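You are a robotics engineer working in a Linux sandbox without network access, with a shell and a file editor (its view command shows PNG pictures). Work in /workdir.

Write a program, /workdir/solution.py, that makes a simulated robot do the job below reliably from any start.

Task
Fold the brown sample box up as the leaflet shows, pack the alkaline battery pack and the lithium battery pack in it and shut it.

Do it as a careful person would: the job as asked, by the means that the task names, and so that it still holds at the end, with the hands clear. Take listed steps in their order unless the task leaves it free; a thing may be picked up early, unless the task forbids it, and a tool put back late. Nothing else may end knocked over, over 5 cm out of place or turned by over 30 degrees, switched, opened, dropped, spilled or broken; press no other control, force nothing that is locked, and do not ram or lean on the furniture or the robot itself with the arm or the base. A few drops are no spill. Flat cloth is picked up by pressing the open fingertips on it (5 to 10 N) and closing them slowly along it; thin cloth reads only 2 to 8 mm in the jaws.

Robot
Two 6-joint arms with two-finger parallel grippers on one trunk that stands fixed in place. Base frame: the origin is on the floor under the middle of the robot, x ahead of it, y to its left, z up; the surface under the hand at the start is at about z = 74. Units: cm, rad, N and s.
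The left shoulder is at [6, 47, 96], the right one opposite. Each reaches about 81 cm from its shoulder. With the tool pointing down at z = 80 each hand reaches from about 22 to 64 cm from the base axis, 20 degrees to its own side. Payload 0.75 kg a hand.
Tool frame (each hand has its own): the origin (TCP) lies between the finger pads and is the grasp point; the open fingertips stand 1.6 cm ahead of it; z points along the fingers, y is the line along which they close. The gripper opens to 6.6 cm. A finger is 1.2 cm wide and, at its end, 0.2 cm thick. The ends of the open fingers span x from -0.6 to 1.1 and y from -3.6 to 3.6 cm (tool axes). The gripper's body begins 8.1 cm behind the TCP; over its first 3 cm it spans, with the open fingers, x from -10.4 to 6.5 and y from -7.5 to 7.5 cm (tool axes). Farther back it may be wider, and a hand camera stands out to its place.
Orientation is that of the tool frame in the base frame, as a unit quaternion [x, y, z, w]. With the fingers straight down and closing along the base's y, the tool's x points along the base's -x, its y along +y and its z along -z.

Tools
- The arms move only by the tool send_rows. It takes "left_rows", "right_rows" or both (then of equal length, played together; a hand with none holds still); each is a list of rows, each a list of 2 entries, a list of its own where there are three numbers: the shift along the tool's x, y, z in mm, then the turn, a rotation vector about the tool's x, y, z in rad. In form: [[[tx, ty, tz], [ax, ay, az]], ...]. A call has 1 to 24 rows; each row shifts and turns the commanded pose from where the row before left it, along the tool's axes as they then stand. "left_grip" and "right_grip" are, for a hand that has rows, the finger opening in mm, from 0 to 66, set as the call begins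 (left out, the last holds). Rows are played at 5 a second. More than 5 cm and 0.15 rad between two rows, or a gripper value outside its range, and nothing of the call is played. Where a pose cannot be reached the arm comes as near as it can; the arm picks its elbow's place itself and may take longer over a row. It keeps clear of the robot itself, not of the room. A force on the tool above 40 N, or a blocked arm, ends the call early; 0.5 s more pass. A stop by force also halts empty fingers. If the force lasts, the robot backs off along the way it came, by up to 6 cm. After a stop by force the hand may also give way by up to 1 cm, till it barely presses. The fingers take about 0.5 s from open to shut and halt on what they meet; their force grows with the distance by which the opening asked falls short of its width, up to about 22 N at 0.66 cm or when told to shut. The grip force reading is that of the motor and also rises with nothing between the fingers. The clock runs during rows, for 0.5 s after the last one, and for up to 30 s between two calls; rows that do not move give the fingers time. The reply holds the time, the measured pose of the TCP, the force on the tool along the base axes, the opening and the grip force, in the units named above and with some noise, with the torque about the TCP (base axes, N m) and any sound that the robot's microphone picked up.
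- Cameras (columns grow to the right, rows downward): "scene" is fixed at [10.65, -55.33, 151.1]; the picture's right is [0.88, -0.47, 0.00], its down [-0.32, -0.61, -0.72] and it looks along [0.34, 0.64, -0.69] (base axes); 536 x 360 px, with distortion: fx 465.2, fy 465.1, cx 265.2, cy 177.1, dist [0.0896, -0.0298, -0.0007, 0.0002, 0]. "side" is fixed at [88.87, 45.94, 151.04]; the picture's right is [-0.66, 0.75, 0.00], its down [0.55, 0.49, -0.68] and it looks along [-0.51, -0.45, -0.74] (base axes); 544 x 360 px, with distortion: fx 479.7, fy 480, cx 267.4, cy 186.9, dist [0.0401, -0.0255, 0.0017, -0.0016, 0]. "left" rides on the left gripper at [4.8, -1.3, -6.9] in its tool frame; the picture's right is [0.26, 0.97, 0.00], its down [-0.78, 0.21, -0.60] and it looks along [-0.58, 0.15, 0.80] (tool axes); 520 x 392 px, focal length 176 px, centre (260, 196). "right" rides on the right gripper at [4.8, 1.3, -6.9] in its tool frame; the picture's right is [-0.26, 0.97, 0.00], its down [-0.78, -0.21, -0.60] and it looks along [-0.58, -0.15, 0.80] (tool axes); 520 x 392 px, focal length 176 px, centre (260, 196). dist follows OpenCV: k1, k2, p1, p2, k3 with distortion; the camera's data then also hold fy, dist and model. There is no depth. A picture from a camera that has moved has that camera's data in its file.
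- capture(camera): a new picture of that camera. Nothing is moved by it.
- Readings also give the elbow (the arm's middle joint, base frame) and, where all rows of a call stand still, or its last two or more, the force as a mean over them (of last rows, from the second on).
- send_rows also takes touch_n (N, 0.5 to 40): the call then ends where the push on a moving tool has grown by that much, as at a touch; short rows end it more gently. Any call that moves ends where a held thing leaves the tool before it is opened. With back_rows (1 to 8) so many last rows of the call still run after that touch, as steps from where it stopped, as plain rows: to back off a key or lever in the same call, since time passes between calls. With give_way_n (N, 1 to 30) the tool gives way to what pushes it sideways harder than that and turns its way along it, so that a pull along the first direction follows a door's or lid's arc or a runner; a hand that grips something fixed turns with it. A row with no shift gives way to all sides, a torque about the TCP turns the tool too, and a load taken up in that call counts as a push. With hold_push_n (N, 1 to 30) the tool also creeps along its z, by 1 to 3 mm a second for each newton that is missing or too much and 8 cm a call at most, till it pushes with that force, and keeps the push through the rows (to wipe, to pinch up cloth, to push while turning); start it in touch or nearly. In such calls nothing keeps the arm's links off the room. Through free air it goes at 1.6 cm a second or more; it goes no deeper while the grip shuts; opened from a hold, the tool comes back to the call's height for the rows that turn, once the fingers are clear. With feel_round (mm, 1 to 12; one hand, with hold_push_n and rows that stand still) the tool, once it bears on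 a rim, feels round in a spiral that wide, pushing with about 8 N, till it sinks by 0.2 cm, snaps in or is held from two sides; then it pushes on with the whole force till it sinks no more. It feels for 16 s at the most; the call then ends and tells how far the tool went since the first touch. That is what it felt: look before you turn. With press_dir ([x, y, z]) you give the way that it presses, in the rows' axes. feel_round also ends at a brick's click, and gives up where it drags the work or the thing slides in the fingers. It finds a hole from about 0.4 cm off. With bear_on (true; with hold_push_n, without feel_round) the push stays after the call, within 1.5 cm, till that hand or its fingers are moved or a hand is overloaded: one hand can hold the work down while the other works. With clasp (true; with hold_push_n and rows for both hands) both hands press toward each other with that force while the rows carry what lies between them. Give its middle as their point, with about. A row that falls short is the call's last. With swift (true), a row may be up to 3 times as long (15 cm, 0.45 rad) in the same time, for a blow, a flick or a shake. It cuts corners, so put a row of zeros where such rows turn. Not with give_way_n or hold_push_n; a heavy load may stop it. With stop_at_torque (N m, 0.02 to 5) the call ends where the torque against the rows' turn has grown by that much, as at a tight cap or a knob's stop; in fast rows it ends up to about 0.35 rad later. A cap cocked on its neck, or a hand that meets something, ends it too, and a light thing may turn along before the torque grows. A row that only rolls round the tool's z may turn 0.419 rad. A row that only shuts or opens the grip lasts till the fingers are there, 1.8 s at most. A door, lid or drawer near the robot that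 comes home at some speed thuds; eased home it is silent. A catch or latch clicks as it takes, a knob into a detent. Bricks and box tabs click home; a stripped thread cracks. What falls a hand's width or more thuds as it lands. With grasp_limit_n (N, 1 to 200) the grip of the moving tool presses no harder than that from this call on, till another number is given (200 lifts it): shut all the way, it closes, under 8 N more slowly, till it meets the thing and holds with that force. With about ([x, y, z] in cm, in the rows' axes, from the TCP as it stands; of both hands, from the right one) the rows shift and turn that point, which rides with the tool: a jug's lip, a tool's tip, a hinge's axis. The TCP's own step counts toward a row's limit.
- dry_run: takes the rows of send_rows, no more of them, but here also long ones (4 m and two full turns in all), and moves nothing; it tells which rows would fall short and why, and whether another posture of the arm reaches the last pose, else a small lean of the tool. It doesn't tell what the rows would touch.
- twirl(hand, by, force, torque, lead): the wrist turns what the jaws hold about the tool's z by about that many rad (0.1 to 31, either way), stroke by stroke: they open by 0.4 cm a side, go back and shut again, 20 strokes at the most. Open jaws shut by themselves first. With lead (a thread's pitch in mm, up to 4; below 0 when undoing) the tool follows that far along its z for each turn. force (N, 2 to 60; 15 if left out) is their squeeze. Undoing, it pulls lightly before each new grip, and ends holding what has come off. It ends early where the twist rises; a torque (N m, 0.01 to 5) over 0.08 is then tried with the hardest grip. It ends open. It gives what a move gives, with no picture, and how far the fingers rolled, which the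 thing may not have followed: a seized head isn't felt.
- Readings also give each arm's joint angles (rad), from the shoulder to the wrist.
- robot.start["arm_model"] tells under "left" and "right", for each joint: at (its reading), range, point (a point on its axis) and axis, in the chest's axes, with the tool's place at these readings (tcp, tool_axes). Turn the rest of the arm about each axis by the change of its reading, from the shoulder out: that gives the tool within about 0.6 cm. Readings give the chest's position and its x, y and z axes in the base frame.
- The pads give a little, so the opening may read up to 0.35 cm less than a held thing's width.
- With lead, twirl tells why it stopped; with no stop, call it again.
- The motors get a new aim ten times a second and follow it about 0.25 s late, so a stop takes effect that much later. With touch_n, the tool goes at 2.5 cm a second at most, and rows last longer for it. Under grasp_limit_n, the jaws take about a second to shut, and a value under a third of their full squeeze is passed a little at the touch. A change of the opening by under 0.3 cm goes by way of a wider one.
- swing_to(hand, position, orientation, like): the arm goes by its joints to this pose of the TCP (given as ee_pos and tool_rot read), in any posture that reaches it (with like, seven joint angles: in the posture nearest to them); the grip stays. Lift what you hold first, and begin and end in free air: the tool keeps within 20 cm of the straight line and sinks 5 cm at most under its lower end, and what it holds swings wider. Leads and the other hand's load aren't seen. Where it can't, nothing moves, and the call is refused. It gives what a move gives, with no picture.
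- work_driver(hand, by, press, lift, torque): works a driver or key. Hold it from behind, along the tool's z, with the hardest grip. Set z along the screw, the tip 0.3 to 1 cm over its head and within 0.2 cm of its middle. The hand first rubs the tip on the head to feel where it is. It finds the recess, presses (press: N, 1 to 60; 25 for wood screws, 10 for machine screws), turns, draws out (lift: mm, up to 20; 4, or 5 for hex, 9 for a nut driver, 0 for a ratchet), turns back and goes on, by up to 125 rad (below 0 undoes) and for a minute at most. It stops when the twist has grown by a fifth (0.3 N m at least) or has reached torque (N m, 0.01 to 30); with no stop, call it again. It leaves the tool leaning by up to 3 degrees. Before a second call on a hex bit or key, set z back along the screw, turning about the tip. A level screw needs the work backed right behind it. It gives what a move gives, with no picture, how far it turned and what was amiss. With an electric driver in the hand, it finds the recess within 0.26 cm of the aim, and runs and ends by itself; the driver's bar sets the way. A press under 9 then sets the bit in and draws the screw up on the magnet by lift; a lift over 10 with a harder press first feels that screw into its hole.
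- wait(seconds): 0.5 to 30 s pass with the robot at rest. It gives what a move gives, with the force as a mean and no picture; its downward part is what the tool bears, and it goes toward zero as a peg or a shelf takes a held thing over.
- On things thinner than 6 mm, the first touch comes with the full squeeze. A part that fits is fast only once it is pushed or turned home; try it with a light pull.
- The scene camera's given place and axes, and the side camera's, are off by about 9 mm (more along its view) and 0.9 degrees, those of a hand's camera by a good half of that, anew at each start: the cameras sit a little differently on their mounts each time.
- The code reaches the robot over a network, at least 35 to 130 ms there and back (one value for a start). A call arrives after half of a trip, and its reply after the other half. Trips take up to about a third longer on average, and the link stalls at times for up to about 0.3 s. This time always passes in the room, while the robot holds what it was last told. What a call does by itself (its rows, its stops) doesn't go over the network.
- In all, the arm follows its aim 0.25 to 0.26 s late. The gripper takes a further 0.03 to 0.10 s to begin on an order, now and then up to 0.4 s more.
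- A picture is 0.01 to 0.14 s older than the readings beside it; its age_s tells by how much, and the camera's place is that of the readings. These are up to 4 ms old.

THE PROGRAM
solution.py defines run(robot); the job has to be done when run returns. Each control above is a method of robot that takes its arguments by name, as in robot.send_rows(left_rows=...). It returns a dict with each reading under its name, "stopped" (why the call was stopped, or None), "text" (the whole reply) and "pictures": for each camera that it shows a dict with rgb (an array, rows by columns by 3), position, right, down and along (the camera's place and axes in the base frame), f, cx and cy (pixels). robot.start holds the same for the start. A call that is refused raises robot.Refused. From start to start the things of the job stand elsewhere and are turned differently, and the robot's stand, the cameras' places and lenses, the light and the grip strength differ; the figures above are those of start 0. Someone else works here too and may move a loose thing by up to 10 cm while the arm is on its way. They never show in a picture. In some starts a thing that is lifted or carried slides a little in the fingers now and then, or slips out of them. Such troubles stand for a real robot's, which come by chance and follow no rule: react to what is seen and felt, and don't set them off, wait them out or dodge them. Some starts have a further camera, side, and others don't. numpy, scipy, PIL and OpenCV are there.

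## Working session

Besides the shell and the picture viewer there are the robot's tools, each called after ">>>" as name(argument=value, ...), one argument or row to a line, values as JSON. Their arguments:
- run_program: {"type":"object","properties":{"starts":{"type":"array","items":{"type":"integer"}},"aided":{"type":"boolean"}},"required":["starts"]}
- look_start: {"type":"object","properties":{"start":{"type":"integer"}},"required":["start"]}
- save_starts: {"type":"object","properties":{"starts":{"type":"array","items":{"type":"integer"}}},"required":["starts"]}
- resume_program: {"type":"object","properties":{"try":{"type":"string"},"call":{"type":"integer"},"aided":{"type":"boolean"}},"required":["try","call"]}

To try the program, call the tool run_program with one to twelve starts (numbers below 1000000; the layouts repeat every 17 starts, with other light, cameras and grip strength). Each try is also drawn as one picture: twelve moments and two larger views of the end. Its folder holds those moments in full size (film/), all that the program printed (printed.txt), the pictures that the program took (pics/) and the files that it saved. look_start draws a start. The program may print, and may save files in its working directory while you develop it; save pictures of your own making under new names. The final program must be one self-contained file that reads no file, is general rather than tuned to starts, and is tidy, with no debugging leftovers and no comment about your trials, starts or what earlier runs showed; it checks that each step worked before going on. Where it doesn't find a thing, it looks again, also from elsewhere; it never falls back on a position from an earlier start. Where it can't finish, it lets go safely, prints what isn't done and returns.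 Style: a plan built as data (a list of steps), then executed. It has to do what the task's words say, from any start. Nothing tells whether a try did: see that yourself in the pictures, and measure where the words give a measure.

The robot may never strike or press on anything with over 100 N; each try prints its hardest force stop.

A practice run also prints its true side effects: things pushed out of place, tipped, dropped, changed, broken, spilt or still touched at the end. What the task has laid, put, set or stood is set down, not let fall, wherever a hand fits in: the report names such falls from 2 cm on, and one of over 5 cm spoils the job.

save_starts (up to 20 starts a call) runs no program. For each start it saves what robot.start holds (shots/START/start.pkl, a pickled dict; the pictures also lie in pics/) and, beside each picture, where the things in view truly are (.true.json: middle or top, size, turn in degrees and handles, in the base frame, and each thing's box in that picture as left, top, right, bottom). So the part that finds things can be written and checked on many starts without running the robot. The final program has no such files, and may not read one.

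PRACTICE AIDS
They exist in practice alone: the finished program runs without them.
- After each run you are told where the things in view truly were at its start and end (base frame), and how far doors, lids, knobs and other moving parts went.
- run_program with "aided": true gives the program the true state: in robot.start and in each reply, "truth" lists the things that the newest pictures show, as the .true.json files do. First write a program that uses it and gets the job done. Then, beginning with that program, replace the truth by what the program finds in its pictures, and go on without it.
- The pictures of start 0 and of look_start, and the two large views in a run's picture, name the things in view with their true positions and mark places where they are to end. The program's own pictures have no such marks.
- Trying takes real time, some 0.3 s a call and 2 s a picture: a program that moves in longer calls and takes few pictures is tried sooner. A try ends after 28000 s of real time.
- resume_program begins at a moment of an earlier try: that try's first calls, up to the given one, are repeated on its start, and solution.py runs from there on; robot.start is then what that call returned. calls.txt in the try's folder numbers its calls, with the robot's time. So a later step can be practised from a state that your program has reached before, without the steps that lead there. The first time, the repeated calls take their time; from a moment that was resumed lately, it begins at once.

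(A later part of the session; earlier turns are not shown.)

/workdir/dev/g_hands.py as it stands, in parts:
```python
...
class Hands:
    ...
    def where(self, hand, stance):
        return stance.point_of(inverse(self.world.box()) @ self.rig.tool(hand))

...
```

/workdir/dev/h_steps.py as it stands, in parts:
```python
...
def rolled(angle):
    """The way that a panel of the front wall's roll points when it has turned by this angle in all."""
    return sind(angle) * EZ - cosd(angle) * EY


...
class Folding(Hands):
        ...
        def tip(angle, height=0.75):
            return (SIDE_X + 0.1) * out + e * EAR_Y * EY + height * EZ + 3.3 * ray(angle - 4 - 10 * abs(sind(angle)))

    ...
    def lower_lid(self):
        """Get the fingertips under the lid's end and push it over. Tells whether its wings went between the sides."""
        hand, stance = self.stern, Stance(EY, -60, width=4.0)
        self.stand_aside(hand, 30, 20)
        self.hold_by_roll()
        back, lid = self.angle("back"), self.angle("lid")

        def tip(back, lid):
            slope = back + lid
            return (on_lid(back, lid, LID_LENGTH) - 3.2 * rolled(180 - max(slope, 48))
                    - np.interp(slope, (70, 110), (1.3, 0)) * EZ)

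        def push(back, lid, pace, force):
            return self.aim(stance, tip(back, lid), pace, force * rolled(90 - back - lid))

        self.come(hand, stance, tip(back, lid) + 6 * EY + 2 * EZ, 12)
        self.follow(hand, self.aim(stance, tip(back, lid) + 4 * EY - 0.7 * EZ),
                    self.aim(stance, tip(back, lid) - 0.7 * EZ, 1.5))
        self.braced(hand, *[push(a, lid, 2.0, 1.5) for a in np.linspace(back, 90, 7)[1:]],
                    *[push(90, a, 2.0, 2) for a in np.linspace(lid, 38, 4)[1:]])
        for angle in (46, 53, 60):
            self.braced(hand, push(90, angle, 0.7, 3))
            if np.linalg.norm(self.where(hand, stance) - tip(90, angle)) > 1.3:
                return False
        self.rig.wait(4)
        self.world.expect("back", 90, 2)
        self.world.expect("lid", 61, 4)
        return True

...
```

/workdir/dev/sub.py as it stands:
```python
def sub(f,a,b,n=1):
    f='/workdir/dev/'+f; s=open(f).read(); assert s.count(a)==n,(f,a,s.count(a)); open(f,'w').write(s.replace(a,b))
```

```bash
cd /workdir/dev; python - <<'E'
from sub import *
sub('h_steps.py', "            if np.linalg.norm(self.where(hand, stance) - tip(90, angle)) > 1.3:\n", "            if (tip(90, angle) - self.where(hand, stance)) @ rolled(-angle) > 1.2:\n", 1)
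E
grep -n "self.where(" [a-j]_*.py; sed -n '/def lock_front/,/def lid_edge/p' h_steps.py; cd ..; for s in 054_start58 054_start52 055_start67 056_start67; do echo == $s; awk '/^STEP 25/{on=1} on' runs/$s/log.txt | sed -E 's/#[0-9]+ t[0-9]+ //; s/ s\+:[0-9]+ e\+\+.*//' | cut -c1-110 | head -22; done
```

```text
g_hands.py:149:        if abs(y) - np.sign(y) * self.where(hand, stance)[1] > 1.0 or hand in self.holding:
h_steps.py:449:            if (tip(90, angle) - self.where(hand, stance)) @ rolled(-angle) > 1.2:
h_steps.py:487:            if self.where(hand, self.on_top(3.4))[2] < on_lid(90, 82, 11.4)[2] + 0.7:
    def lock_front(self):
        """One finger rolls the inner wall over while the other backs the front wall; then they squeeze its tabs home."""
        hand, start, clicks = self.bow, self.roll_angles(), self.rig.clicks
        rolling, away = Stance(self.near, 0, -42 * EY, 3.1, EY), -rolled(sum(start) + 90)
        first, curled = on_roll(start, 2.4) + 0.15 * away, 0.8 * self.stands(90, "top", "inner")

        def astride(lean, outer, width, z, down, inward, pace=0.4):
            return self.aim(Stance(self.near, 0, -lean * EY, width, -EY), (0, outer, z), pace, inward * EY - down * EZ)

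        def squeeze(width, z, down, force=200):
            aim = astride(0, -7.7 if width else -7.45, width, z, down, 0)
            self.rig.move({hand: [aim] * 5}, {hand: width}, grasp_limit_n=force)

        self.hoped = dict(zip(ROLL, SPRUNG))
        self.feared = [dict(zip(ROLL, angles)) for angles in PART_ROLLED]
        self.hold(self.stern, 0, 5.5, width=4.0, back=35)
        self.come(hand, rolling, first + 1.8 * away + 2 * EZ, 11)
        self.look(hand)
        self.braced(hand, self.aim(rolling, first + 1.5 * away), self.aim(rolling, first, 0.6),
                    astride(42, -9.0, 3.1, 2.85 - curled, 1, 4, 0.6))
        self.braced(hand, astride(42, -8.3, 3.1, 2.8 - curled, 1, 4))
        self.braced(hand, astride(25, -8.25, 3.1, 2.9 - curled, 5, 2, 0.6))
        self.braced(hand, astride(10, -8.15, 3.1, 2.6 - curled / 2, 9, 1, 0.6))
        for width, z, down in ((2.6, 2.5 - curled / 2, 8), (2.1, 1.6, 9), (1.5, 0.8, 7), (0, 0.6, 7)):
            squeeze(width, z, down)
        doubled = self.rig.widths[hand] > 2 * CARD
        for pause in (4, 2, 2, 2, 2, 2) if doubled else ():
            self.rig.wait(pause)
            if self.rig.clicks > clicks:
                break
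            for width, z, down, force in ((1.4, 0.6, 4, 200), (1.4, 1.7, 0, 200), (0, 1.7, 0, 200),
                                          (0, 0.6, 14, 9), (0, 0.6, 10, 200)):
                squeeze(width, z, down, force)
        self.follow(hand, Aim(self.rig.tool(hand), 1.0), Aim(pose(0.3 * EZ) @ self.rig.tool(hand), 1.0))
        self.follow(hand, *[Aim(self.rig.tool(hand))] * 3, width=3.0)
        self.follow(hand, *self.rise(hand, 7))
        for hinge, angle in zip(ROLL, LATCHED if self.rig.clicks > clicks else SPRUNG):
            self.world.expect(hinge, angle, 3)
        self.hoped = dict(zip(ROLL, LATCHED))
        self.check(hand, -14, spread=3)
        self.seated = False

    def front_locked(self):
        return self.angle("front") > 78 and sum(self.roll_angles()) > 245

    def press_roll(self):
        """Press the locked roll down square, which seats its tabs."""
        stance = Stance(EY, width=3.0)
        self.hoped = dict.fromkeys([*ROLL, ("side", 1), ("side", -1)], 90)
        self.stand_aside(self.stern, 30, 20)
        self.come(self.bow, stance, (0, -7.0, 5.5))
        self.look(self.bow)
        self.follow(self.bow, self.aim(stance, (0, -7.0, 4.2), 1.0), self.aim(stance, (0, -7.0, 4.1), 0.5, -22 * EZ))
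        self.rig.wait(2)
        self.follow(self.bow, *self.rise(self.bow, 9))
        self.check(self.bow, -14, spread=2)
        self.seated = True

    def roll_seated(self):
        return self.seated and self.front_locked()

    def lid_slope(self):
        return self.angle("back") + self.angle("lid")

    def lid_edge(self):
== 054_start58
STEP 25 shut the lid and tuck its flap in attempt 0 37.5 1.0 -177 | F:89 T:90 I:89 B:29 P:64 s+:89 w+:87 e++:9
   look 0.2 -0.2 -0.3 err[T:-8 I:7 P:-4 e--:-5] 37.5 1.0 -177 | F:89 T:90 I:89 B:29 P:64 s+:89 w+:87 e++:90 e+
  l 0.0 -7.2 4.4 e 0.0 0.2 -0.2 F -2 2 22 37.6 1.0 -177 | F:90 T:90 I:89 B:29 P:64 s+:89 w+:87 e++:90 e+-:89 s
  r -0.0 0.9 13.3 e 0.2 -0.2 -0.7 F 6 7 4 37.3 1.3 -177 | F:89 T:90 I:89 B:91 L:37 P:64 s+:89 w+:87 e++:90 e+-
  r 0.0 -0.2 12.2 e 0.2 -0.2 -0.8 F 6 7 4 37.3 1.3 -177 | F:89 T:90 I:89 B:91 L:46 P:64 s+:89 w+:87 e++:90 e+-
  r -0.0 -1.2 11.1 e 0.3 -0.2 -1.1 F 7 7 4 37.3 1.3 -177 | F:90 T:90 I:89 B:91 L:56 P:64 s+:89 w+:87 e++:90 e+
  r 0.0 -2.0 9.8 e 0.3 -0.0 -1.1 F 7 8 4 37.3 1.3 -177 | F:91 T:90 I:89 B:91 L:65 P:64 s+:89 w+:87 e++:90 e+-:
  r -0.0 -2.7 8.4 e -0.2 0.2 0.1 F 15 24 18 37.5 1.4 -177 | F:90 T:91 I:88 B:91 L:66 P:62 s+:89 w+:87 e++:94 e
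   look 0.1 -0.3 -0.0 err[T:-10 I:8 e--:-4] 37.6 1.5 -177 | F:89 T:92 I:87 B:91 L:72 P:54 s+:89 w+:87 e++:94 e
  l 0.0 -4.9 4.8 e -0.0 -0.2 -0.4 F -4 -3 5 37.6 1.5 -177 | F:89 T:92 I:87 B:89 L:87 P:102 s+:89 w+:87 e++:92 
  l 0.0 -6.8 5.6 e 0.1 -0.3 -0.5 F 6 -8 2 37.5 1.6 -177 | F:89 T:92 I:87 B:89 L:87 P:91 s+:89 w+:87 e++:92 e+-
  l -0.0 -7.9 5.1 e 0.3 0.0 -0.3 F -7 11 -4 37.5 1.7 -177 | F:89 T:92 I:87 B:89 L:87 P:91 s+:89 w+:87 e++:92 e
  r -0.0 10.9 3.3 e -0.0 0.0 0.0 F -7 -5 -8 37.7 1.9 -176 | F:89 T:92 I:87 B:90 L:93 P:87 s+:89 w+:87 e++:91 e
   check 0.1 -0.0 0.1 err[T:-11 I:9 e+-:-5 e--:-5] 37.7 1.9 -176 | F:89 T:92 I:87 B:90 L:93 P:87 s+:89 w+:87 e
PRINT DONE 37.7 1.9 -176 | F:89 T:92 I:87 B:90 L:93 P:87 s+:89 w+:87 e++:91 e+-:89 s-:89 w-:88 e-+:89 e--:89
== 054_start52
STEP 25 shut the lid and tuck its flap in attempt 0 37.1 2.5 -179 | F:89 T:93 I:86 B:28 P:64 s+:89 w+:88 e++:9
   look 0.0 0.2 0.5 err[T:-5 I:6 P:-4 e++:5 e+-:6] 37.1 2.5 -179 | F:89 T:93 I:86 B:28 P:64 s+:89 w+:88 e++:90
  l 0.0 -7.2 4.4 e -0.0 -0.1 -0.2 F -7 4 23 37.1 2.4 -179 | F:89 T:93 I:86 B:28 P:64 s+:89 w+:88 e++:90 e+-:90
  l -0.9 -7.3 4.2 e 0.4 0.0 -0.1 F 7 -2 20 37.5 2.3 180 | F:89 T:93 I:86 B:28 P:64 s+:89 w+:88 e++:90 e+-:90 s
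  r -0.0 0.9 13.3 e 0.0 0.4 -1.0 F 6 9 4 37.6 2.3 180 | F:89 T:93 I:86 B:91 L:39 P:64 s+:89 w+:88 e++:90 e+-:9
  r -0.0 -0.2 12.2 e 0.1 0.4 -1.2 F 5 7 5 37.6 2.3 180 | F:89 T:93 I:86 B:91 L:48 P:64 s+:89 w+:88 e++:90 e+-:
  r 0.0 -1.2 11.1 e 0.2 0.4 -1.2 F 7 9 5 37.6 2.3 180 | F:89 T:93 I:86 B:91 L:57 P:64 s+:89 w+:88 e++:90 e+-:9
  r -0.0 -2.0 9.8 e 0.2 0.4 -1.3 F 6 8 5 37.6 2.3 180 | F:89 T:93 I:86 B:91 L:67 P:64 s+:89 w+:88 e++:90 e+-:9
   check 0.1 0.1 0.3 err[T:-5 I:6 L:7 P:5 e++:6 e+-:7 e--:-7] 37.5 2.3 180 | F:89 T:93 I:86 B:49 L:33 P:63 s+:
STEP 25 shut the lid and tuck its flap in attempt 1 37.5 2.3 180 | F:89 T:93 I:86 B:49 L:33 P:63 s+:89 w+:88 e
   look 0.1 0.1 0.6 err[T:-6 I:6 L:7 P:5 e++:6 e+-:7 e--:-7] 37.5 2.3 180 | F:89 T:93 I:86 B:49 L:33 P:63 s+:8
  l -0.0 -7.2 4.4 e 0.1 -0.1 -0.2 F -5 7 20 37.6 2.3 180 | F:89 T:93 I:86 B:49 L:33 P:63 s+:89 w+:88 e++:90 e+
  r -0.0 0.9 13.3 e 0.4 0.2 -0.2 F -1 -2 -4 37.5 2.4 -180 | F:89 T:93 I:86 B:80 L:48 P:63 s+:89 w+:88 e++:90 e
  r -0.0 -0.2 12.2 e 0.2 0.1 -0.8 F 6 7 4 37.5 2.4 -180 | F:89 T:93 I:86 B:83 L:56 P:63 s+:89 w+:88 e++:90 e+-
  r -0.0 -1.2 11.1 e 0.2 0.2 -0.8 F 4 7 3 37.5 2.4 -180 | F:89 T:93 I:86 B:87 L:60 P:63 s+:89 w+:88 e++:90 e+-
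  r -0.0 -2.0 9.8 e 0.1 0.2 -1.0 F 6 8 4 37.5 2.4 -180 | F:89 T:93 I:86 B:91 L:64 P:63 s+:89 w+:88 e++:90 e+-:
  r -0.0 -2.7 8.4 e -0.1 0.4 -0.1 F 11 20 15 37.8 2.7 -180 | F:89 T:93 I:86 B:91 L:67 P:63 s+:89 w+:88 e++:91 
   look -0.1 0.3 0.5 err[T:-6 I:6 P:7 e++:5 e+-:7 e--:-7] 37.9 2.8 -180 | F:89 T:93 I:86 B:91 L:72 P:57 s+:89 
  l 0.0 -4.9 4.8 e 0.1 -0.2 -0.2 F -3 -2 6 37.8 3.1 -179 | F:89 T:93 I:86 B:91 L:84 P:104 s+:89 w+:88 e++:90 e
  l -0.0 -6.8 5.6 e 0.2 -0.3 -0.4 F 8 -9 1 37.7 3.3 -179 | F:89 T:93 I:86 B:88 L:86 P:91 s+:89 w+:88 e++:90 e+
  l -0.0 -7.9 5.1 e 0.3 -0.0 -0.3 F -10 11 -4 37.7 3.3 -179 | F:89 T:93 I:86 B:88 L:88 P:90 s+:89 w+:88 e++:90
  r -0.0 10.9 3.3 e -0.1 0.0 0.1 F -8 -6 -7 37.8 3.3 -179 | F:89 T:93 I:86 B:89 L:94 P:86 s+:89 w+:88 e++:89 e
== 055_start67
STEP 25 shut the lid and tuck its flap in attempt 0 37.9 1.5 -178 | F:89 T:92 I:87 B:26 P:62 s+:90 w+:88 e++:9
   look -0.2 -0.9 -1.3 err[T:-10 I:9 P:-13 e--:-11] 37.9 1.5 -178 | F:89 T:92 I:87 B:26 P:62 s+:90 w+:88 e++:9
  l 0.0 -7.2 4.4 e -0.0 -0.2 -0.1 F -2 3 22 37.9 1.5 -178 | F:89 T:92 I:87 B:26 P:62 s+:90 w+:88 e++:90 e+-:90
  r 0.0 0.9 13.3 e 0.1 0.1 -0.6 F 8 8 4 37.9 1.5 -179 | F:89 T:92 I:87 B:91 L:37 P:62 s+:90 w+:88 e++:90 e+-:9
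  r 0.0 -0.2 12.2 e 0.2 0.1 -0.7 F 7 8 4 37.9 1.5 -179 | F:89 T:92 I:87 B:91 L:47 P:62 s+:90 w+:88 e++:90 e+-:
  r 0.0 -1.2 11.1 e 0.2 0.2 -0.8 F 9 9 4 37.9 1.5 -179 | F:89 T:92 I:87 B:91 L:56 P:62 s+:90 w+:88 e++:90 e+-:
  r 0.0 -2.0 9.8 e 0.2 0.3 -1.0 F 7 8 4 37.9 1.5 -179 | F:90 T:92 I:87 B:91 L:65 P:62 s+:90 w+:88 e++:90 e+-:9
  r 0.0 -2.7 8.4 e -0.1 0.4 -0.2 F 11 18 13 37.9 1.5 -179 | F:89 T:92 I:87 B:91 L:69 P:60 s+:90 w+:88 e++:90 e
   look -0.2 -0.9 -0.3 err[T:-10 I:8 e--:-11] 37.9 1.5 -179 | F:89 T:92 I:87 B:91 L:73 P:54 s+:90 w+:88 e++:90
  l 0.0 -4.9 4.8 e -0.6 -0.3 1.1 F 3 -13 28 38.0 1.5 -179 | F:91 T:93 I:86 B:86 L:82 P:79 s+:90 w+:88 e++:90 e
  l 0.0 -6.8 5.6 e 0.1 -0.0 -0.3 F 7 -8 3 37.9 1.8 -179 | F:89 T:93 I:86 B:91 L:83 P:53 s+:90 w+:88 e++:90 e+-
  l 0.0 -7.9 5.1 e 0.2 0.3 0.0 F -8 10 -2 37.9 1.8 -179 | F:89 T:93 I:86 B:91 L:84 P:50 s+:90 w+:88 e++:90 e+-
  r 0.0 10.9 3.3 e -0.0 0.1 -0.1 F -8 -6 -7 37.9 2.0 -179 | F:89 T:93 I:86 B:82 L:71 P:-5 s+:90 w+:88 e++:90 e
   check -0.1 -0.8 -0.5 err[T:-12 I:10 L:-35 P:66 e--:-9] 37.9 2.0 -179 | F:89 T:93 I:86 B:52 L:55 P:-4 s+:90 
STEP 25 shut the lid and tuck its flap in attempt 1 37.9 2.0 -179 | F:89 T:93 I:86 B:52 L:55 P:-4 s+:90 w+:88 
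   look -0.1 -0.8 -0.4 err[T:-12 I:10 L:-35 P:66 e--:-9] 37.9 2.0 -179 | F:89 T:93 I:86 B:52 L:55 P:-4 s+:90 w
  l -0.0 -7.2 4.4 e -0.1 -0.2 -0.1 F -5 3 23 37.9 2.0 -179 | F:89 T:93 I:86 B:52 L:55 P:-4 s+:90 w+:88 e++:89 
  r -0.0 0.9 13.3 e 0.1 0.1 -0.1 F 13 15 7 37.9 2.0 -179 tilt2 | F:90 T:93 I:86 B:64 L:68 P:-4 s+:90 w+:88 e++
  r -0.0 -0.2 12.2 e -0.1 -0.0 1.0 F 12 22 17 38.0 2.1 -178 tilt4 | F:91 T:93 I:86 B:68 L:67 P:-4 s+:90 w+:88 
  r 0.0 -1.2 11.1 e -0.2 0.0 1.9 F 16 26 24 38.1 2.1 -178 tilt5 | F:91 T:93 I:86 B:72 L:65 P:-4 s+:90 w+:87 e+
   check 0.1 -1.0 -0.8 err[T:-13 I:10 P:66 s+:-5 e+-:-7 e--:-8] 38.1 2.1 -178 | F:89 T:93 I:86 B:53 L:56 P:-4 
STEP 25 shut the lid and tuck its flap in attempt 2 38.1 2.1 -178 | F:89 T:93 I:86 B:53 L:56 P:-4 s+:91 w+:88 
== 056_start67
STEP 25 shut the lid and tuck its flap in attempt 0 38.3 1.3 -179 | F:89 T:92 I:87 B:26 P:62 s+:90 w+:88 e++:9
   look -0.2 -0.8 -0.8 err[T:-10 I:8 P:-13 e--:-10] 38.3 1.3 -179 | F:89 T:92 I:87 B:26 P:62 s+:90 w+:88 e++:9
  l -0.0 -7.2 4.4 e -0.3 0.0 -0.0 F -0 2 21 38.3 1.3 -179 | F:89 T:92 I:87 B:26 P:62 s+:90 w+:88 e++:90 e+-:90
  r -0.0 0.9 13.3 e 0.2 0.1 -0.6 F 7 9 4 38.0 1.7 -179 | F:89 T:92 I:87 B:91 L:36 P:62 s+:90 w+:88 e++:90 e+-:
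  r -0.0 -0.2 12.2 e 0.3 0.0 -0.8 F 8 9 5 38.0 1.7 -179 | F:90 T:92 I:87 B:91 L:46 P:62 s+:90 w+:88 e++:90 e+-
  r -0.0 -1.1 11.2 e 0.2 0.1 -0.8 F 9 8 4 38.0 1.7 -179 | F:90 T:92 I:87 B:91 L:53 P:62 s+:90 w+:88 e++:90 e+-
  r -0.0 -1.9 10.1 e 0.3 0.1 -0.9 F 8 9 5 38.0 1.7 -179 | F:91 T:92 I:87 B:91 L:61 P:62 s+:90 w+:88 e++:90 e+-
   look -0.1 -0.8 -0.4 err[T:-11 I:9 P:-13 e--:-9] 38.0 1.7 -179 | F:89 T:92 I:87 B:91 L:62 P:62 s+:90 w+:88 e
  l 0.0 -4.9 4.8 e -0.1 -0.4 -0.6 F -1 -2 6 38.0 1.9 -179 | F:89 T:92 I:87 B:91 L:86 P:102 s+:90 w+:88 e++:90 
  l 0.0 -6.8 5.6 e 0.1 -0.1 -0.5 F 7 -9 1 37.9 2.4 -178 | F:89 T:92 I:87 B:88 L:89 P:89 s+:90 w+:88 e++:90 e+-
  l 0.0 -7.9 5.1 e 0.1 -0.2 -0.4 F -8 10 -5 37.9 2.4 -178 | F:89 T:92 I:87 B:88 L:89 P:89 s+:90 w+:88 e++:90 e
  r 0.0 10.9 3.3 e -0.1 0.1 -0.3 F -8 -6 -8 37.9 2.4 -178 | F:89 T:92 I:87 B:86 L:96 P:83 s+:90 w+:88 e++:89 e
   check -0.1 -0.7 -1.1 err[T:-12 I:10 B:5 L:-7 e--:-8] 37.9 2.4 -178 | F:89 T:92 I:87 B:86 L:96 P:83 s+:90 w+
PRINT DONE 37.9 2.4 -178 | F:89 T:92 I:87 B:86 L:96 P:83 s+:90 w+:88 e++:89 e+-:90 s-:90 w-:88 e-+:89 e--:89
```

```bash
cd /workdir/dev; cat [a-j]_*.py > ../solution.py; mkdir -p old/v11; cp ../solution.py old/v11/solution.txt; diff old/v10/solution.txt ../solution.py; python -m py_compile ../solution.py
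```

```text
1590c1590
<             if np.linalg.norm(self.where(hand, stance) - tip(90, angle)) > 1.3:
---
>             if (tip(90, angle) - self.where(hand, stance)) @ rolled(-angle) > 1.2:
```

>>> run_program(
  starts=[137,143,145,132,151,152,153,164,131,138,139,140],
  aided=false,
)

```text
start 137: the program ran to its end; ended at 1249 s after 553 calls; force stops 0; side effects: none; picture: runs/078_start137/film.png
truly, at the start (base frame, cm): brown sample box middle [39.4, -12.5, 74.1], turned 158.0 degrees; alkaline battery pack middle [33.2, 9.8, 74.9], turned 153.0 degrees; brown sample box inside top [39.4, -12.7, 74.3], turned 158.0 degrees; lithium battery pack middle [45.1, 14.9, 74.9], turned -114.0 degrees; brown sample box right front ear middle [33.7, 0.1, 74.1], turned to 0.0 degrees (shut 90.0, open 0.0); brown sample box right back ear middle [26.6, -17.6, 74.1], turned to 0.0 degrees (shut 90.0, open 0.0); brown sample box right side middle [30.1, -8.8, 74.1], turned to 0.0 degrees (shut 90.0, open 0.0); brown sample box back wall middle [35.9, -21.4, 74.1], turned to -0.0 degrees (shut 90.0, open 0.0); brown sample box right lid wing middle [24.0, -26.6, 74.1], turned to 0.0 degrees (shut 90.0, open 0.0); brown sample box inner wall middle [44.5, 0.4, 74.1], turned to 0.0 degrees (shut 90.0, open 0.0); brown sample box wall top middle [43.7, -1.6, 74.1], turned to 0.0 degrees (shut 90.0, open 0.0); brown sample box front wall middle [42.9, -3.6, 74.1], turned to -0.0 degrees (shut 90.0, open 0.0); brown sample box lid middle [32.6, -29.7, 74.1], turned to 0.0 degrees (shut 90.0, open 0.0); brown sample box left back ear middle [45.2, -25.0, 74.1], turned to 0.0 degrees (shut 90.0, open 0.0); brown sample box left side middle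 [48.7, -16.2, 74.1], turned to 0.0 degrees (shut 90.0, open 0.0); brown sample box lid flap middle [29.4, -37.7, 74.1], turned to 0.0 degrees (shut 90.0, open 0.0)
truly, at the end (base frame, cm): brown sample box middle [37.9, 1.5, 74.1], turned -179.0 degrees; alkaline battery pack middle [34.8, 0.9, 75.2], turned 91.0 degrees; brown sample box inside top [37.9, 1.4, 74.3], turned -179.0 degrees; lithium battery pack middle [41.1, 1.0, 75.2], turned 90.0 degrees; brown sample box wall top middle [37.7, 8.9, 77.8], turned to 91.9 degrees (shut 90.0, open 0.0); brown sample box back wall middle [38.1, -6.2, 76.0], turned to 86.6 degrees (shut 90.0, open 0.0); brown sample box front wall middle [37.7, 9.2, 76.0], turned to 89.2 degrees (shut 90.0, open 0.0); brown sample box inner wall middle [37.7, 8.5, 76.0], turned to 87.0 degrees (shut 90.0, open 0.0); brown sample box lid flap middle [37.7, 8.0, 75.8], turned to 83.2 degrees (shut 90.0, open 0.0); brown sample box left back ear middle [44.1, -5.7, 76.0], turned to 89.2 degrees (shut 90.0, open 0.0); brown sample box left front ear middle [43.6, 9.0, 76.0], turned to 89.4 degrees (shut 90.0, open 0.0); brown sample box right front ear middle [31.8, 8.7, 76.0], turned to 89.5 degrees (shut 90.0, open 0.0); brown sample box right back ear middle [32.0, -6.0, 76.0], turned to 89.5 degrees (shut 90.0, open 0.0); brown sample box lid middle [37.9, 0.8, 77.5], turned to 96.0 degrees (shut 90.0, open 0.0); brown sample box left side middle [46.0, 1.7, 76.0], turned to 89.6 degrees (shut 90.0, open 0.0); brown sample box right side middle [29.7, 1.3, 76.0], turned to 89.8 degrees (shut 90.0, open 0.0)
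truly, parts that move: brown sample box right front ear turns from 90 (shut) to 0 (open) degrees: 0 at the start, -68 to 157.1 on the way, 89.5 at the end; brown sample box right back ear turns from 90 (shut) to 0 (open) degrees: 0 at the start, -68 to 153.1 on the way, 89.5 at the end; brown sample box right side turns from 90 (shut) to 0 (open) degrees: 0 at the start, 0 to 157.3 on the way, 89.8 at the end; brown sample box back wall turns from 90 (shut) to 0 (open) degrees: -0 at the start, -0.1 to 90.7 on the way, 86.6 at the end; brown sample box right lid wing turns from 90 (shut) to 0 (open) degrees: 0 at the start, -0.4 to 148.9 on the way, 87.7 at the end; brown sample box inner wall turns from 90 (shut) to 0 (open) degrees: 0 at the start, 0 to 109.8 on the way, 87 at the end; brown sample box wall top turns from 90 (shut) to 0 (open) degrees: 0 at the start, 0 to 97.7 on the way, 91.9 at the end; brown sample box front wall turns from 90 (shut) to 0 (open) degrees: -0 at the start, -0.1 to 90.8 on the way, 89.2 at the end
The box is folded, packed and shut.

start 143: the program ran to its end; ended at 1297 s after 569 calls; force stops 0; side effects: none; picture: runs/078_start143/film.png
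truly, at the start (base frame, cm): brown sample box middle [43.5, -12.3, 74.1], turned 151.0 degrees; alkaline battery pack middle [50.0, 11.5, 74.9], turned 168.0 degrees; brown sample box inside top [43.4, -12.4, 74.3], turned 151.0 degrees; lithium battery pack middle [53.3, 21.8, 74.9], turned -24.0 degrees; brown sample box right front ear middle [39.3, 0.9, 74.1], turned to 0.0 degrees (shut 90.0, open 0.0); brown sample box right side middle [34.7, -7.5, 74.1], turned to 0.0 degrees (shut 90.0, open 0.0); brown sample box right back ear middle [30.2, -15.8, 74.1], turned to 0.0 degrees (shut 90.0, open 0.0); brown sample box inner wall middle [50.1, -0.1, 74.1], turned to 0.0 degrees (shut 90.0, open 0.0); brown sample box wall top middle [49.1, -2.0, 74.1], turned to 0.0 degrees (shut 90.0, open 0.0); brown sample box right lid wing middle [26.5, -24.4, 74.1], turned to 0.0 degrees (shut 90.0, open 0.0); brown sample box back wall middle [38.9, -20.6, 74.1], turned to -0.0 degrees (shut 90.0, open 0.0); brown sample box front wall middle [48.0, -3.9, 74.1], turned to -0.0 degrees (shut 90.0, open 0.0); brown sample box lid middle [34.6, -28.5, 74.1], turned to -0.0 degrees (shut 90.0, open 0.0); yellow t-shirt middle [61.5, 36.9, 75.1], its own corners (two of the hem, then the upper outer ends) [[73.5, 39.3, 75.3], [73.3, 32.8, 74.9], [64.7, 29.9, 74.9], [64.8, 44.2, 75.1]], the middle of its top edge [74.0, 37.2, 74.8], 27% lying open; brown sample box left side middle [52.3, -17.1, 74.1], turned to 0.0 degrees (shut 90.0, open 0.0); brown sample box left back ear middle [47.7, -25.3, 74.1], turned to 0.0 degrees (shut 90.0, open 0.0)
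truly, at the end (base frame, cm): brown sample box middle [38.4, 1.7, 74.1], turned -178.0 degrees; alkaline battery pack middle [35.3, 1.2, 75.2], turned 91.0 degrees; brown sample box inside top [38.4, 1.5, 74.3], turned -178.0 degrees; lithium battery pack middle [41.8, 1.2, 75.2], turned 92.0 degrees; brown sample box wall top middle [38.2, 9.0, 77.8], turned to 92.9 degrees (shut 90.0, open 0.0); brown sample box back wall middle [38.6, -6.1, 76.0], turned to 86.1 degrees (shut 90.0, open 0.0); brown sample box front wall middle [38.2, 9.4, 76.0], turned to 89.2 degrees (shut 90.0, open 0.0); brown sample box inner wall middle [38.2, 8.7, 76.0], turned to 86.9 degrees (shut 90.0, open 0.0); brown sample box lid flap middle [38.2, 8.2, 75.9], turned to 82.2 degrees (shut 90.0, open 0.0); brown sample box left back ear middle [44.6, -5.5, 76.0], turned to 89.1 degrees (shut 90.0, open 0.0); brown sample box right back ear middle [32.5, -5.8, 76.0], turned to 89.1 degrees (shut 90.0, open 0.0); brown sample box left front ear middle [44.1, 9.2, 76.0], turned to 89.5 degrees (shut 90.0, open 0.0); brown sample box right front ear middle [32.3, 8.9, 76.0], turned to 89.5 degrees (shut 90.0, open 0.0); brown sample box lid middle [38.4, 1.0, 77.6], turned to 95.8 degrees (shut 90.0, open 0.0); brown sample box left side middle [46.5, 1.9, 76.0], turned to 89.5 degrees (shut 90.0, open 0.0); brown sample box left lid wing middle [46.2, 1.4, 76.2], turned to 87.0 degrees (shut 90.0, open 0.0)
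truly, parts that move: brown sample box right front ear turns from 90 (shut) to 0 (open) degrees: 0 at the start, -69.7 to 158 on the way, 89.5 at the end; brown sample box right side turns from 90 (shut) to 0 (open) degrees: 0 at the start, 0 to 157.8 on the way, 89.5 at the end; brown sample box right back ear turns from 90 (shut) to 0 (open) degrees: 0 at the start, -69.6 to 156.5 on the way, 89.1 at the end; brown sample box inner wall turns from 90 (shut) to 0 (open) degrees: 0 at the start, 0 to 108.9 on the way, 86.9 at the end; brown sample box wall top turns from 90 (shut) to 0 (open) degrees: 0 at the start, 0 to 98.9 on the way, 92.9 at the end; brown sample box right lid wing turns from 90 (shut) to 0 (open) degrees: 0 at the start, -0.7 to 147.5 on the way, 87 at the end; brown sample box back wall turns from 90 (shut) to 0 (open) degrees: -0 at the start, -0.1 to 90.7 on the way, 86.1 at the end; brown sample box front wall turns from 90 (shut) to 0 (open) degrees: -0 at the start, -0.1 to 91 on the way, 89.2 at the end
The box is folded, packed and shut.

start 145: the program ran to its end; ended at 1326 s after 581 calls; force stops 1, the hardest at 49 N; side effects: none; picture: runs/078_start145/film.png
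truly, at the start (base frame, cm): brown sample box middle [43.9, -8.9, 74.1], turned 159.0 degrees; alkaline battery pack middle [45.5, 14.5, 74.9], turned -46.0 degrees; brown sample box inside top [43.8, -9.1, 74.3], turned 159.0 degrees; lithium battery pack middle [58.8, 21.2, 74.9], turned 162.0 degrees; brown sample box back wall middle [40.5, -17.8, 74.1], turned to -0.0 degrees (shut 90.0, open 0.0); brown sample box right back ear middle [31.2, -14.2, 74.1], turned to 0.0 degrees (shut 90.0, open 0.0); brown sample box lid middle [37.3, -26.2, 74.1], turned to -0.0 degrees (shut 90.0, open 0.0); brown sample box right side middle [34.5, -5.3, 74.1], turned to 0.0 degrees (shut 90.0, open 0.0); brown sample box left back ear middle [49.9, -21.3, 74.1], turned to 0.0 degrees (shut 90.0, open 0.0); brown sample box right lid wing middle [28.7, -23.2, 74.1], turned to 0.0 degrees (shut 90.0, open 0.0); brown sample box left side middle [53.2, -12.4, 74.1], turned to 0.0 degrees (shut 90.0, open 0.0); brown sample box left lid wing middle [45.7, -29.7, 74.1], turned to 0.0 degrees (shut 90.0, open 0.0); brown sample box front wall middle [47.2, 0.0, 74.1], turned to -0.0 degrees (shut 90.0, open 0.0); brown sample box lid flap middle [34.3, -34.2, 74.1], turned to 0.0 degrees (shut 90.0, open 0.0); brown sample box right front ear middle [37.9, 3.6, 74.1], turned to 0.0 degrees (shut 90.0, open 0.0); brown sample box wall top middle [48.0, 2.1, 74.1], turned to 0.0 degrees (shut 90.0, open 0.0)
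truly, at the end (base frame, cm): brown sample box middle [37.6, 0.9, 74.1], turned -179.0 degrees; brown sample box inside top [37.6, 0.7, 74.3], turned -179.0 degrees; brown sample box wall top middle [37.4, 8.2, 77.8], turned to 92.5 degrees (shut 90.0, open 0.0); brown sample box back wall middle [37.8, -6.9, 76.0], turned to 86.1 degrees (shut 90.0, open 0.0); brown sample box front wall middle [37.4, 8.6, 76.0], turned to 89.2 degrees (shut 90.0, open 0.0); brown sample box inner wall middle [37.4, 7.9, 76.0], turned to 86.4 degrees (shut 90.0, open 0.0); brown sample box lid flap middle [37.4, 7.4, 75.9], turned to 83.1 degrees (shut 90.0, open 0.0); brown sample box left back ear middle [43.8, -6.3, 76.0], turned to 89.1 degrees (shut 90.0, open 0.0); brown sample box right back ear middle [31.7, -6.6, 76.0], turned to 89.2 degrees (shut 90.0, open 0.0); brown sample box lid middle [37.6, 0.1, 77.6], turned to 95.9 degrees (shut 90.0, open 0.0); brown sample box left side middle [45.8, 1.1, 76.0], turned to 89.5 degrees (shut 90.0, open 0.0); brown sample box left lid wing middle [45.3, 0.5, 76.2], turned to 88.9 degrees (shut 90.0, open 0.0); brown sample box right side middle [29.4, 0.7, 76.0], turned to 89.6 degrees (shut 90.0, open 0.0); brown sample box right lid wing middle [29.8, 0.2, 76.2], turned to 87.0 degrees (shut 90.0, open 0.0); box leaflet middle [68.5, -14.8, 87.3], turned -88.0 degrees; yellow t-shirt middle [61.5, 36.9, 75.1], its own corners (two of the hem, then the upper outer ends) [[73.5, 39.3, 75.3], [73.3, 32.8, 74.9], [64.7, 29.9, 74.9], [64.8, 44.2, 75.1]], the middle of its top edge [74.0, 37.2, 74.8], 27% lying open
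truly, parts that move: brown sample box back wall turns from 90 (shut) to 0 (open) degrees: -0 at the start, -0.7 to 90.7 on the way, 86.1 at the end; brown sample box right back ear turns from 90 (shut) to 0 (open) degrees: 0 at the start, -51.7 to 153.9 on the way, 89.2 at the end; brown sample box lid turns from 90 (shut) to 0 (open) degrees: -0 at the start, -15.3 to 95.9 on the way, 95.9 at the end; brown sample box right side turns from 90 (shut) to 0 (open) degrees: 0 at the start, 0 to 152.5 on the way, 89.6 at the end; brown sample box left back ear turns from 90 (shut) to 0 (open) degrees: 0 at the start, -25.6 to 155.1 on the way, 89.1 at the end; brown sample box right lid wing turns from 90 (shut) to 0 (open) degrees: 0 at the start, 0 to 147.1 on the way, 87 at the end; brown sample box left side turns from 90 (shut) to 0 (open) degrees: 0 at the start, 0 to 145.2 on the way, 89.5 at the end; brown sample box left lid wing turns from 90 (shut) to 0 (open) degrees: 0 at the start, 0 to 150.9 on the way, 88.9 at the end
roll the inner wall over the ears till its tabs click: a move was stopped: stopped in row 7 (left hand): the force on the tool passed its limit at 49 N (the readings are from after the stop); the commanded pose is now the measured one
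The box is folded, packed and shut.

start 132: the program ran to its end; ended at 624 s after 255 calls; force stops 0; side effects: none; picture: runs/078_start132/film.png
truly, at the start (base frame, cm): brown sample box middle [46.1, -11.6, 74.1], turned -177.0 degrees; alkaline battery pack middle [32.9, 20.4, 74.9], turned -158.0 degrees; brown sample box inside top [46.1, -11.8, 74.3], turned -177.0 degrees; lithium battery pack middle [49.7, 18.4, 74.9], turned 37.0 degrees; brown sample box right side middle [36.1, -12.1, 74.1], turned to 0.0 degrees (shut 90.0, open 0.0); brown sample box right back ear middle [36.6, -21.5, 74.1], turned to 0.0 degrees (shut 90.0, open 0.0); brown sample box right front ear middle [35.7, -2.5, 74.1], turned to 0.0 degrees (shut 90.0, open 0.0); brown sample box back wall middle [46.6, -21.1, 74.1], turned to -0.0 degrees (shut 90.0, open 0.0); brown sample box front wall middle [45.7, -2.1, 74.1], turned to -0.0 degrees (shut 90.0, open 0.0); brown sample box right lid wing middle [37.9, -30.8, 74.1], turned to 0.0 degrees (shut 90.0, open 0.0); brown sample box wall top middle [45.6, 0.1, 74.1], turned to 0.0 degrees (shut 90.0, open 0.0); brown sample box inner wall middle [45.5, 2.3, 74.1], turned to 0.0 degrees (shut 90.0, open 0.0); brown sample box lid middle [47.0, -30.1, 74.1], turned to -0.0 degrees (shut 90.0, open 0.0); brown sample box left side middle [56.1, -11.1, 74.1], turned to 0.0 degrees (shut 90.0, open 0.0); brown sample box left back ear middle [56.5, -20.6, 74.1], turned to 0.0 degrees (shut 90.0, open 0.0); brown sample box left front ear middle [55.7, -1.5, 74.1], turned to 0.0 degrees (shut 90.0, open 0.0)
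truly, at the end (base frame, cm): brown sample box middle [37.3, -0.5, 74.1], turned -176.0 degrees; alkaline battery pack middle [33.4, 37.3, 74.9], turned -180.0 degrees; brown sample box inside top [37.4, -0.7, 74.3], turned -176.0 degrees; lithium battery pack middle [33.5, 29.1, 74.9], turned 0.0 degrees; brown sample box right back ear middle [31.4, -8.3, 76.4], turned to 89.8 degrees (shut 90.0, open 0.0); brown sample box left back ear middle [44.7, -7.3, 76.6], turned to 89.6 degrees (shut 90.0, open 0.0); brown sample box back wall middle [38.0, -10.0, 74.2], turned to 1.3 degrees (shut 90.0, open 0.0); brown sample box right side middle [28.8, -1.1, 76.0], turned to 76.7 degrees (shut 90.0, open 0.0); brown sample box inner wall middle [36.3, 13.3, 74.2], turned to -0.0 degrees (shut 90.0, open 0.0); brown sample box wall top middle [36.5, 11.2, 74.2], turned to 0.5 degrees (shut 90.0, open 0.0); brown sample box left side middle [46.1, 0.1, 75.9], turned to 69.4 degrees (shut 90.0, open 0.0); brown sample box front wall middle [36.6, 9.0, 74.2], turned to 0.0 degrees (shut 90.0, open 0.0); brown sample box left front ear middle [43.5, 7.0, 76.7], turned to 96.9 degrees (shut 90.0, open 0.0); brown sample box lid middle [38.7, -19.0, 74.2], turned to -1.5 degrees (shut 90.0, open 0.0); brown sample box right front ear middle [30.5, 6.4, 76.5], turned to 87.8 degrees (shut 90.0, open 0.0); brown sample box right lid wing middle [29.6, -19.9, 74.2], turned to 0.9 degrees (shut 90.0, open 0.0)
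truly, parts that move: brown sample box right side turns from 90 (shut) to 0 (open) degrees: 0 at the start, 0 to 149.2 on the way, 76.7 at the end; brown sample box right back ear turns from 90 (shut) to 0 (open) degrees: 0 at the start, -39.3 to 154.8 on the way, 89.8 at the end; brown sample box right front ear turns from 90 (shut) to 0 (open) degrees: 0 at the start, -39.3 to 150.9 on the way, 87.8 at the end; brown sample box back wall turns from 90 (shut) to 0 (open) degrees: -0 at the start, -0.1 to 16.1 on the way, 1.3 at the end; brown sample box front wall turns from 90 (shut) to 0 (open) degrees: -0 at the start, -0.2 to 2.8 on the way, 0 at the end; brown sample box right lid wing turns from 90 (shut) to 0 (open) degrees: 0 at the start, 0 to 4.5 on the way, 0.9 at the end; brown sample box wall top turns from 90 (shut) to 0 (open) degrees: 0 at the start, 0 to 0.9 on the way, 0.5 at the end; brown sample box inner wall turns from 90 (shut) to 0 (open) degrees: 0 at the start, 0 to 0 on the way, -0 at the end
Stopped: 4 attempts were in vain. Not done: turn the far front ear in; set the near side upright; set the far side upright; lift the front wall off the table; fold the front wall up; crease the front wall's top; fold the front wall up again; roll the inner wall over the ears till its tabs click; lift the lid off the table; fold the back wall up with the lid; press the front wall's roll down square; fold the near wing in; fold the far wing in; fold the flap; pack the alkaline battery pack; pack the lithium battery pack; shut the lid and tuck its flap in; press the lid home.

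start 151: the program ran to its end; ended at 1307 s after 593 calls; force stops 0; side effects: none; picture: runs/078_start151/film.png
truly, at the start (base frame, cm): brown sample box middle [38.3, -17.6, 74.1], turned 148.0 degrees; alkaline battery pack middle [33.0, 15.2, 74.9], turned 9.0 degrees; brown sample box inside top [38.2, -17.7, 74.3], turned 148.0 degrees; lithium battery pack middle [49.3, 1.0, 74.9], turned 5.0 degrees; brown sample box back wall middle [33.2, -25.7, 74.1], turned to -0.0 degrees (shut 90.0, open 0.0); brown sample box left back ear middle [41.7, -30.9, 74.1], turned to 0.0 degrees (shut 90.0, open 0.0); brown sample box left side middle [46.8, -22.9, 74.1], turned to 0.0 degrees (shut 90.0, open 0.0); brown sample box right back ear middle [24.8, -20.3, 74.1], turned to 0.0 degrees (shut 90.0, open 0.0); brown sample box right side middle [29.8, -12.3, 74.1], turned to 0.0 degrees (shut 90.0, open 0.0); brown sample box lid middle [28.4, -33.3, 74.1], turned to -0.0 degrees (shut 90.0, open 0.0); brown sample box front wall middle [43.3, -9.5, 74.1], turned to -0.0 degrees (shut 90.0, open 0.0); brown sample box left lid wing middle [36.0, -38.3, 74.1], turned to 0.0 degrees (shut 90.0, open 0.0); brown sample box wall top middle [44.5, -7.6, 74.1], turned to 0.0 degrees (shut 90.0, open 0.0); brown sample box right lid wing middle [20.6, -28.7, 74.1], turned to 0.0 degrees (shut 90.0, open 0.0); brown sample box left front ear middle [51.8, -14.7, 74.1], turned to 0.0 degrees (shut 90.0, open 0.0); brown sample box right front ear middle [34.9, -4.1, 74.1], turned to 0.0 degrees (shut 90.0, open 0.0)
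truly, at the end (base frame, cm): brown sample box middle [39.0, 1.3, 74.1], turned -177.0 degrees; brown sample box inside top [39.0, 1.2, 74.3], turned -177.0 degrees; brown sample box wall top middle [38.6, 8.7, 77.8], turned to 92.7 degrees (shut 90.0, open 0.0); brown sample box front wall middle [38.6, 9.0, 76.0], turned to 89.2 degrees (shut 90.0, open 0.0); brown sample box back wall middle [39.4, -6.4, 76.0], turned to 88.5 degrees (shut 90.0, open 0.0); brown sample box inner wall middle [38.7, 8.3, 76.0], turned to 86.2 degrees (shut 90.0, open 0.0); brown sample box lid flap middle [38.7, 7.9, 75.7], turned to 85.7 degrees (shut 90.0, open 0.0); brown sample box left back ear middle [45.4, -5.6, 76.0], turned to 93.2 degrees (shut 90.0, open 0.0); brown sample box lid middle [39.0, 0.7, 77.5], turned to 94.2 degrees (shut 90.0, open 0.0); brown sample box right side middle [30.8, 1.0, 76.0], turned to 89.4 degrees (shut 90.0, open 0.0); brown sample box right lid wing middle [31.3, 0.6, 76.1], turned to 87.5 degrees (shut 90.0, open 0.0); brown sample box left side middle [47.1, 1.7, 76.0], turned to 89.6 degrees (shut 90.0, open 0.0); brown sample box left lid wing middle [46.8, 1.3, 76.1], turned to 88.1 degrees (shut 90.0, open 0.0); box leaflet middle [63.7, -27.9, 87.3], turned -95.0 degrees; yellow t-shirt middle [56.4, 27.0, 75.1], its own corners (two of the hem, then the upper outer ends) [[68.5, 29.3, 75.3], [68.2, 22.6, 74.9], [59.5, 19.9, 74.9], [59.8, 34.2, 75.1]], the middle of its top edge [69.0, 27.0, 74.9], 28% lying open
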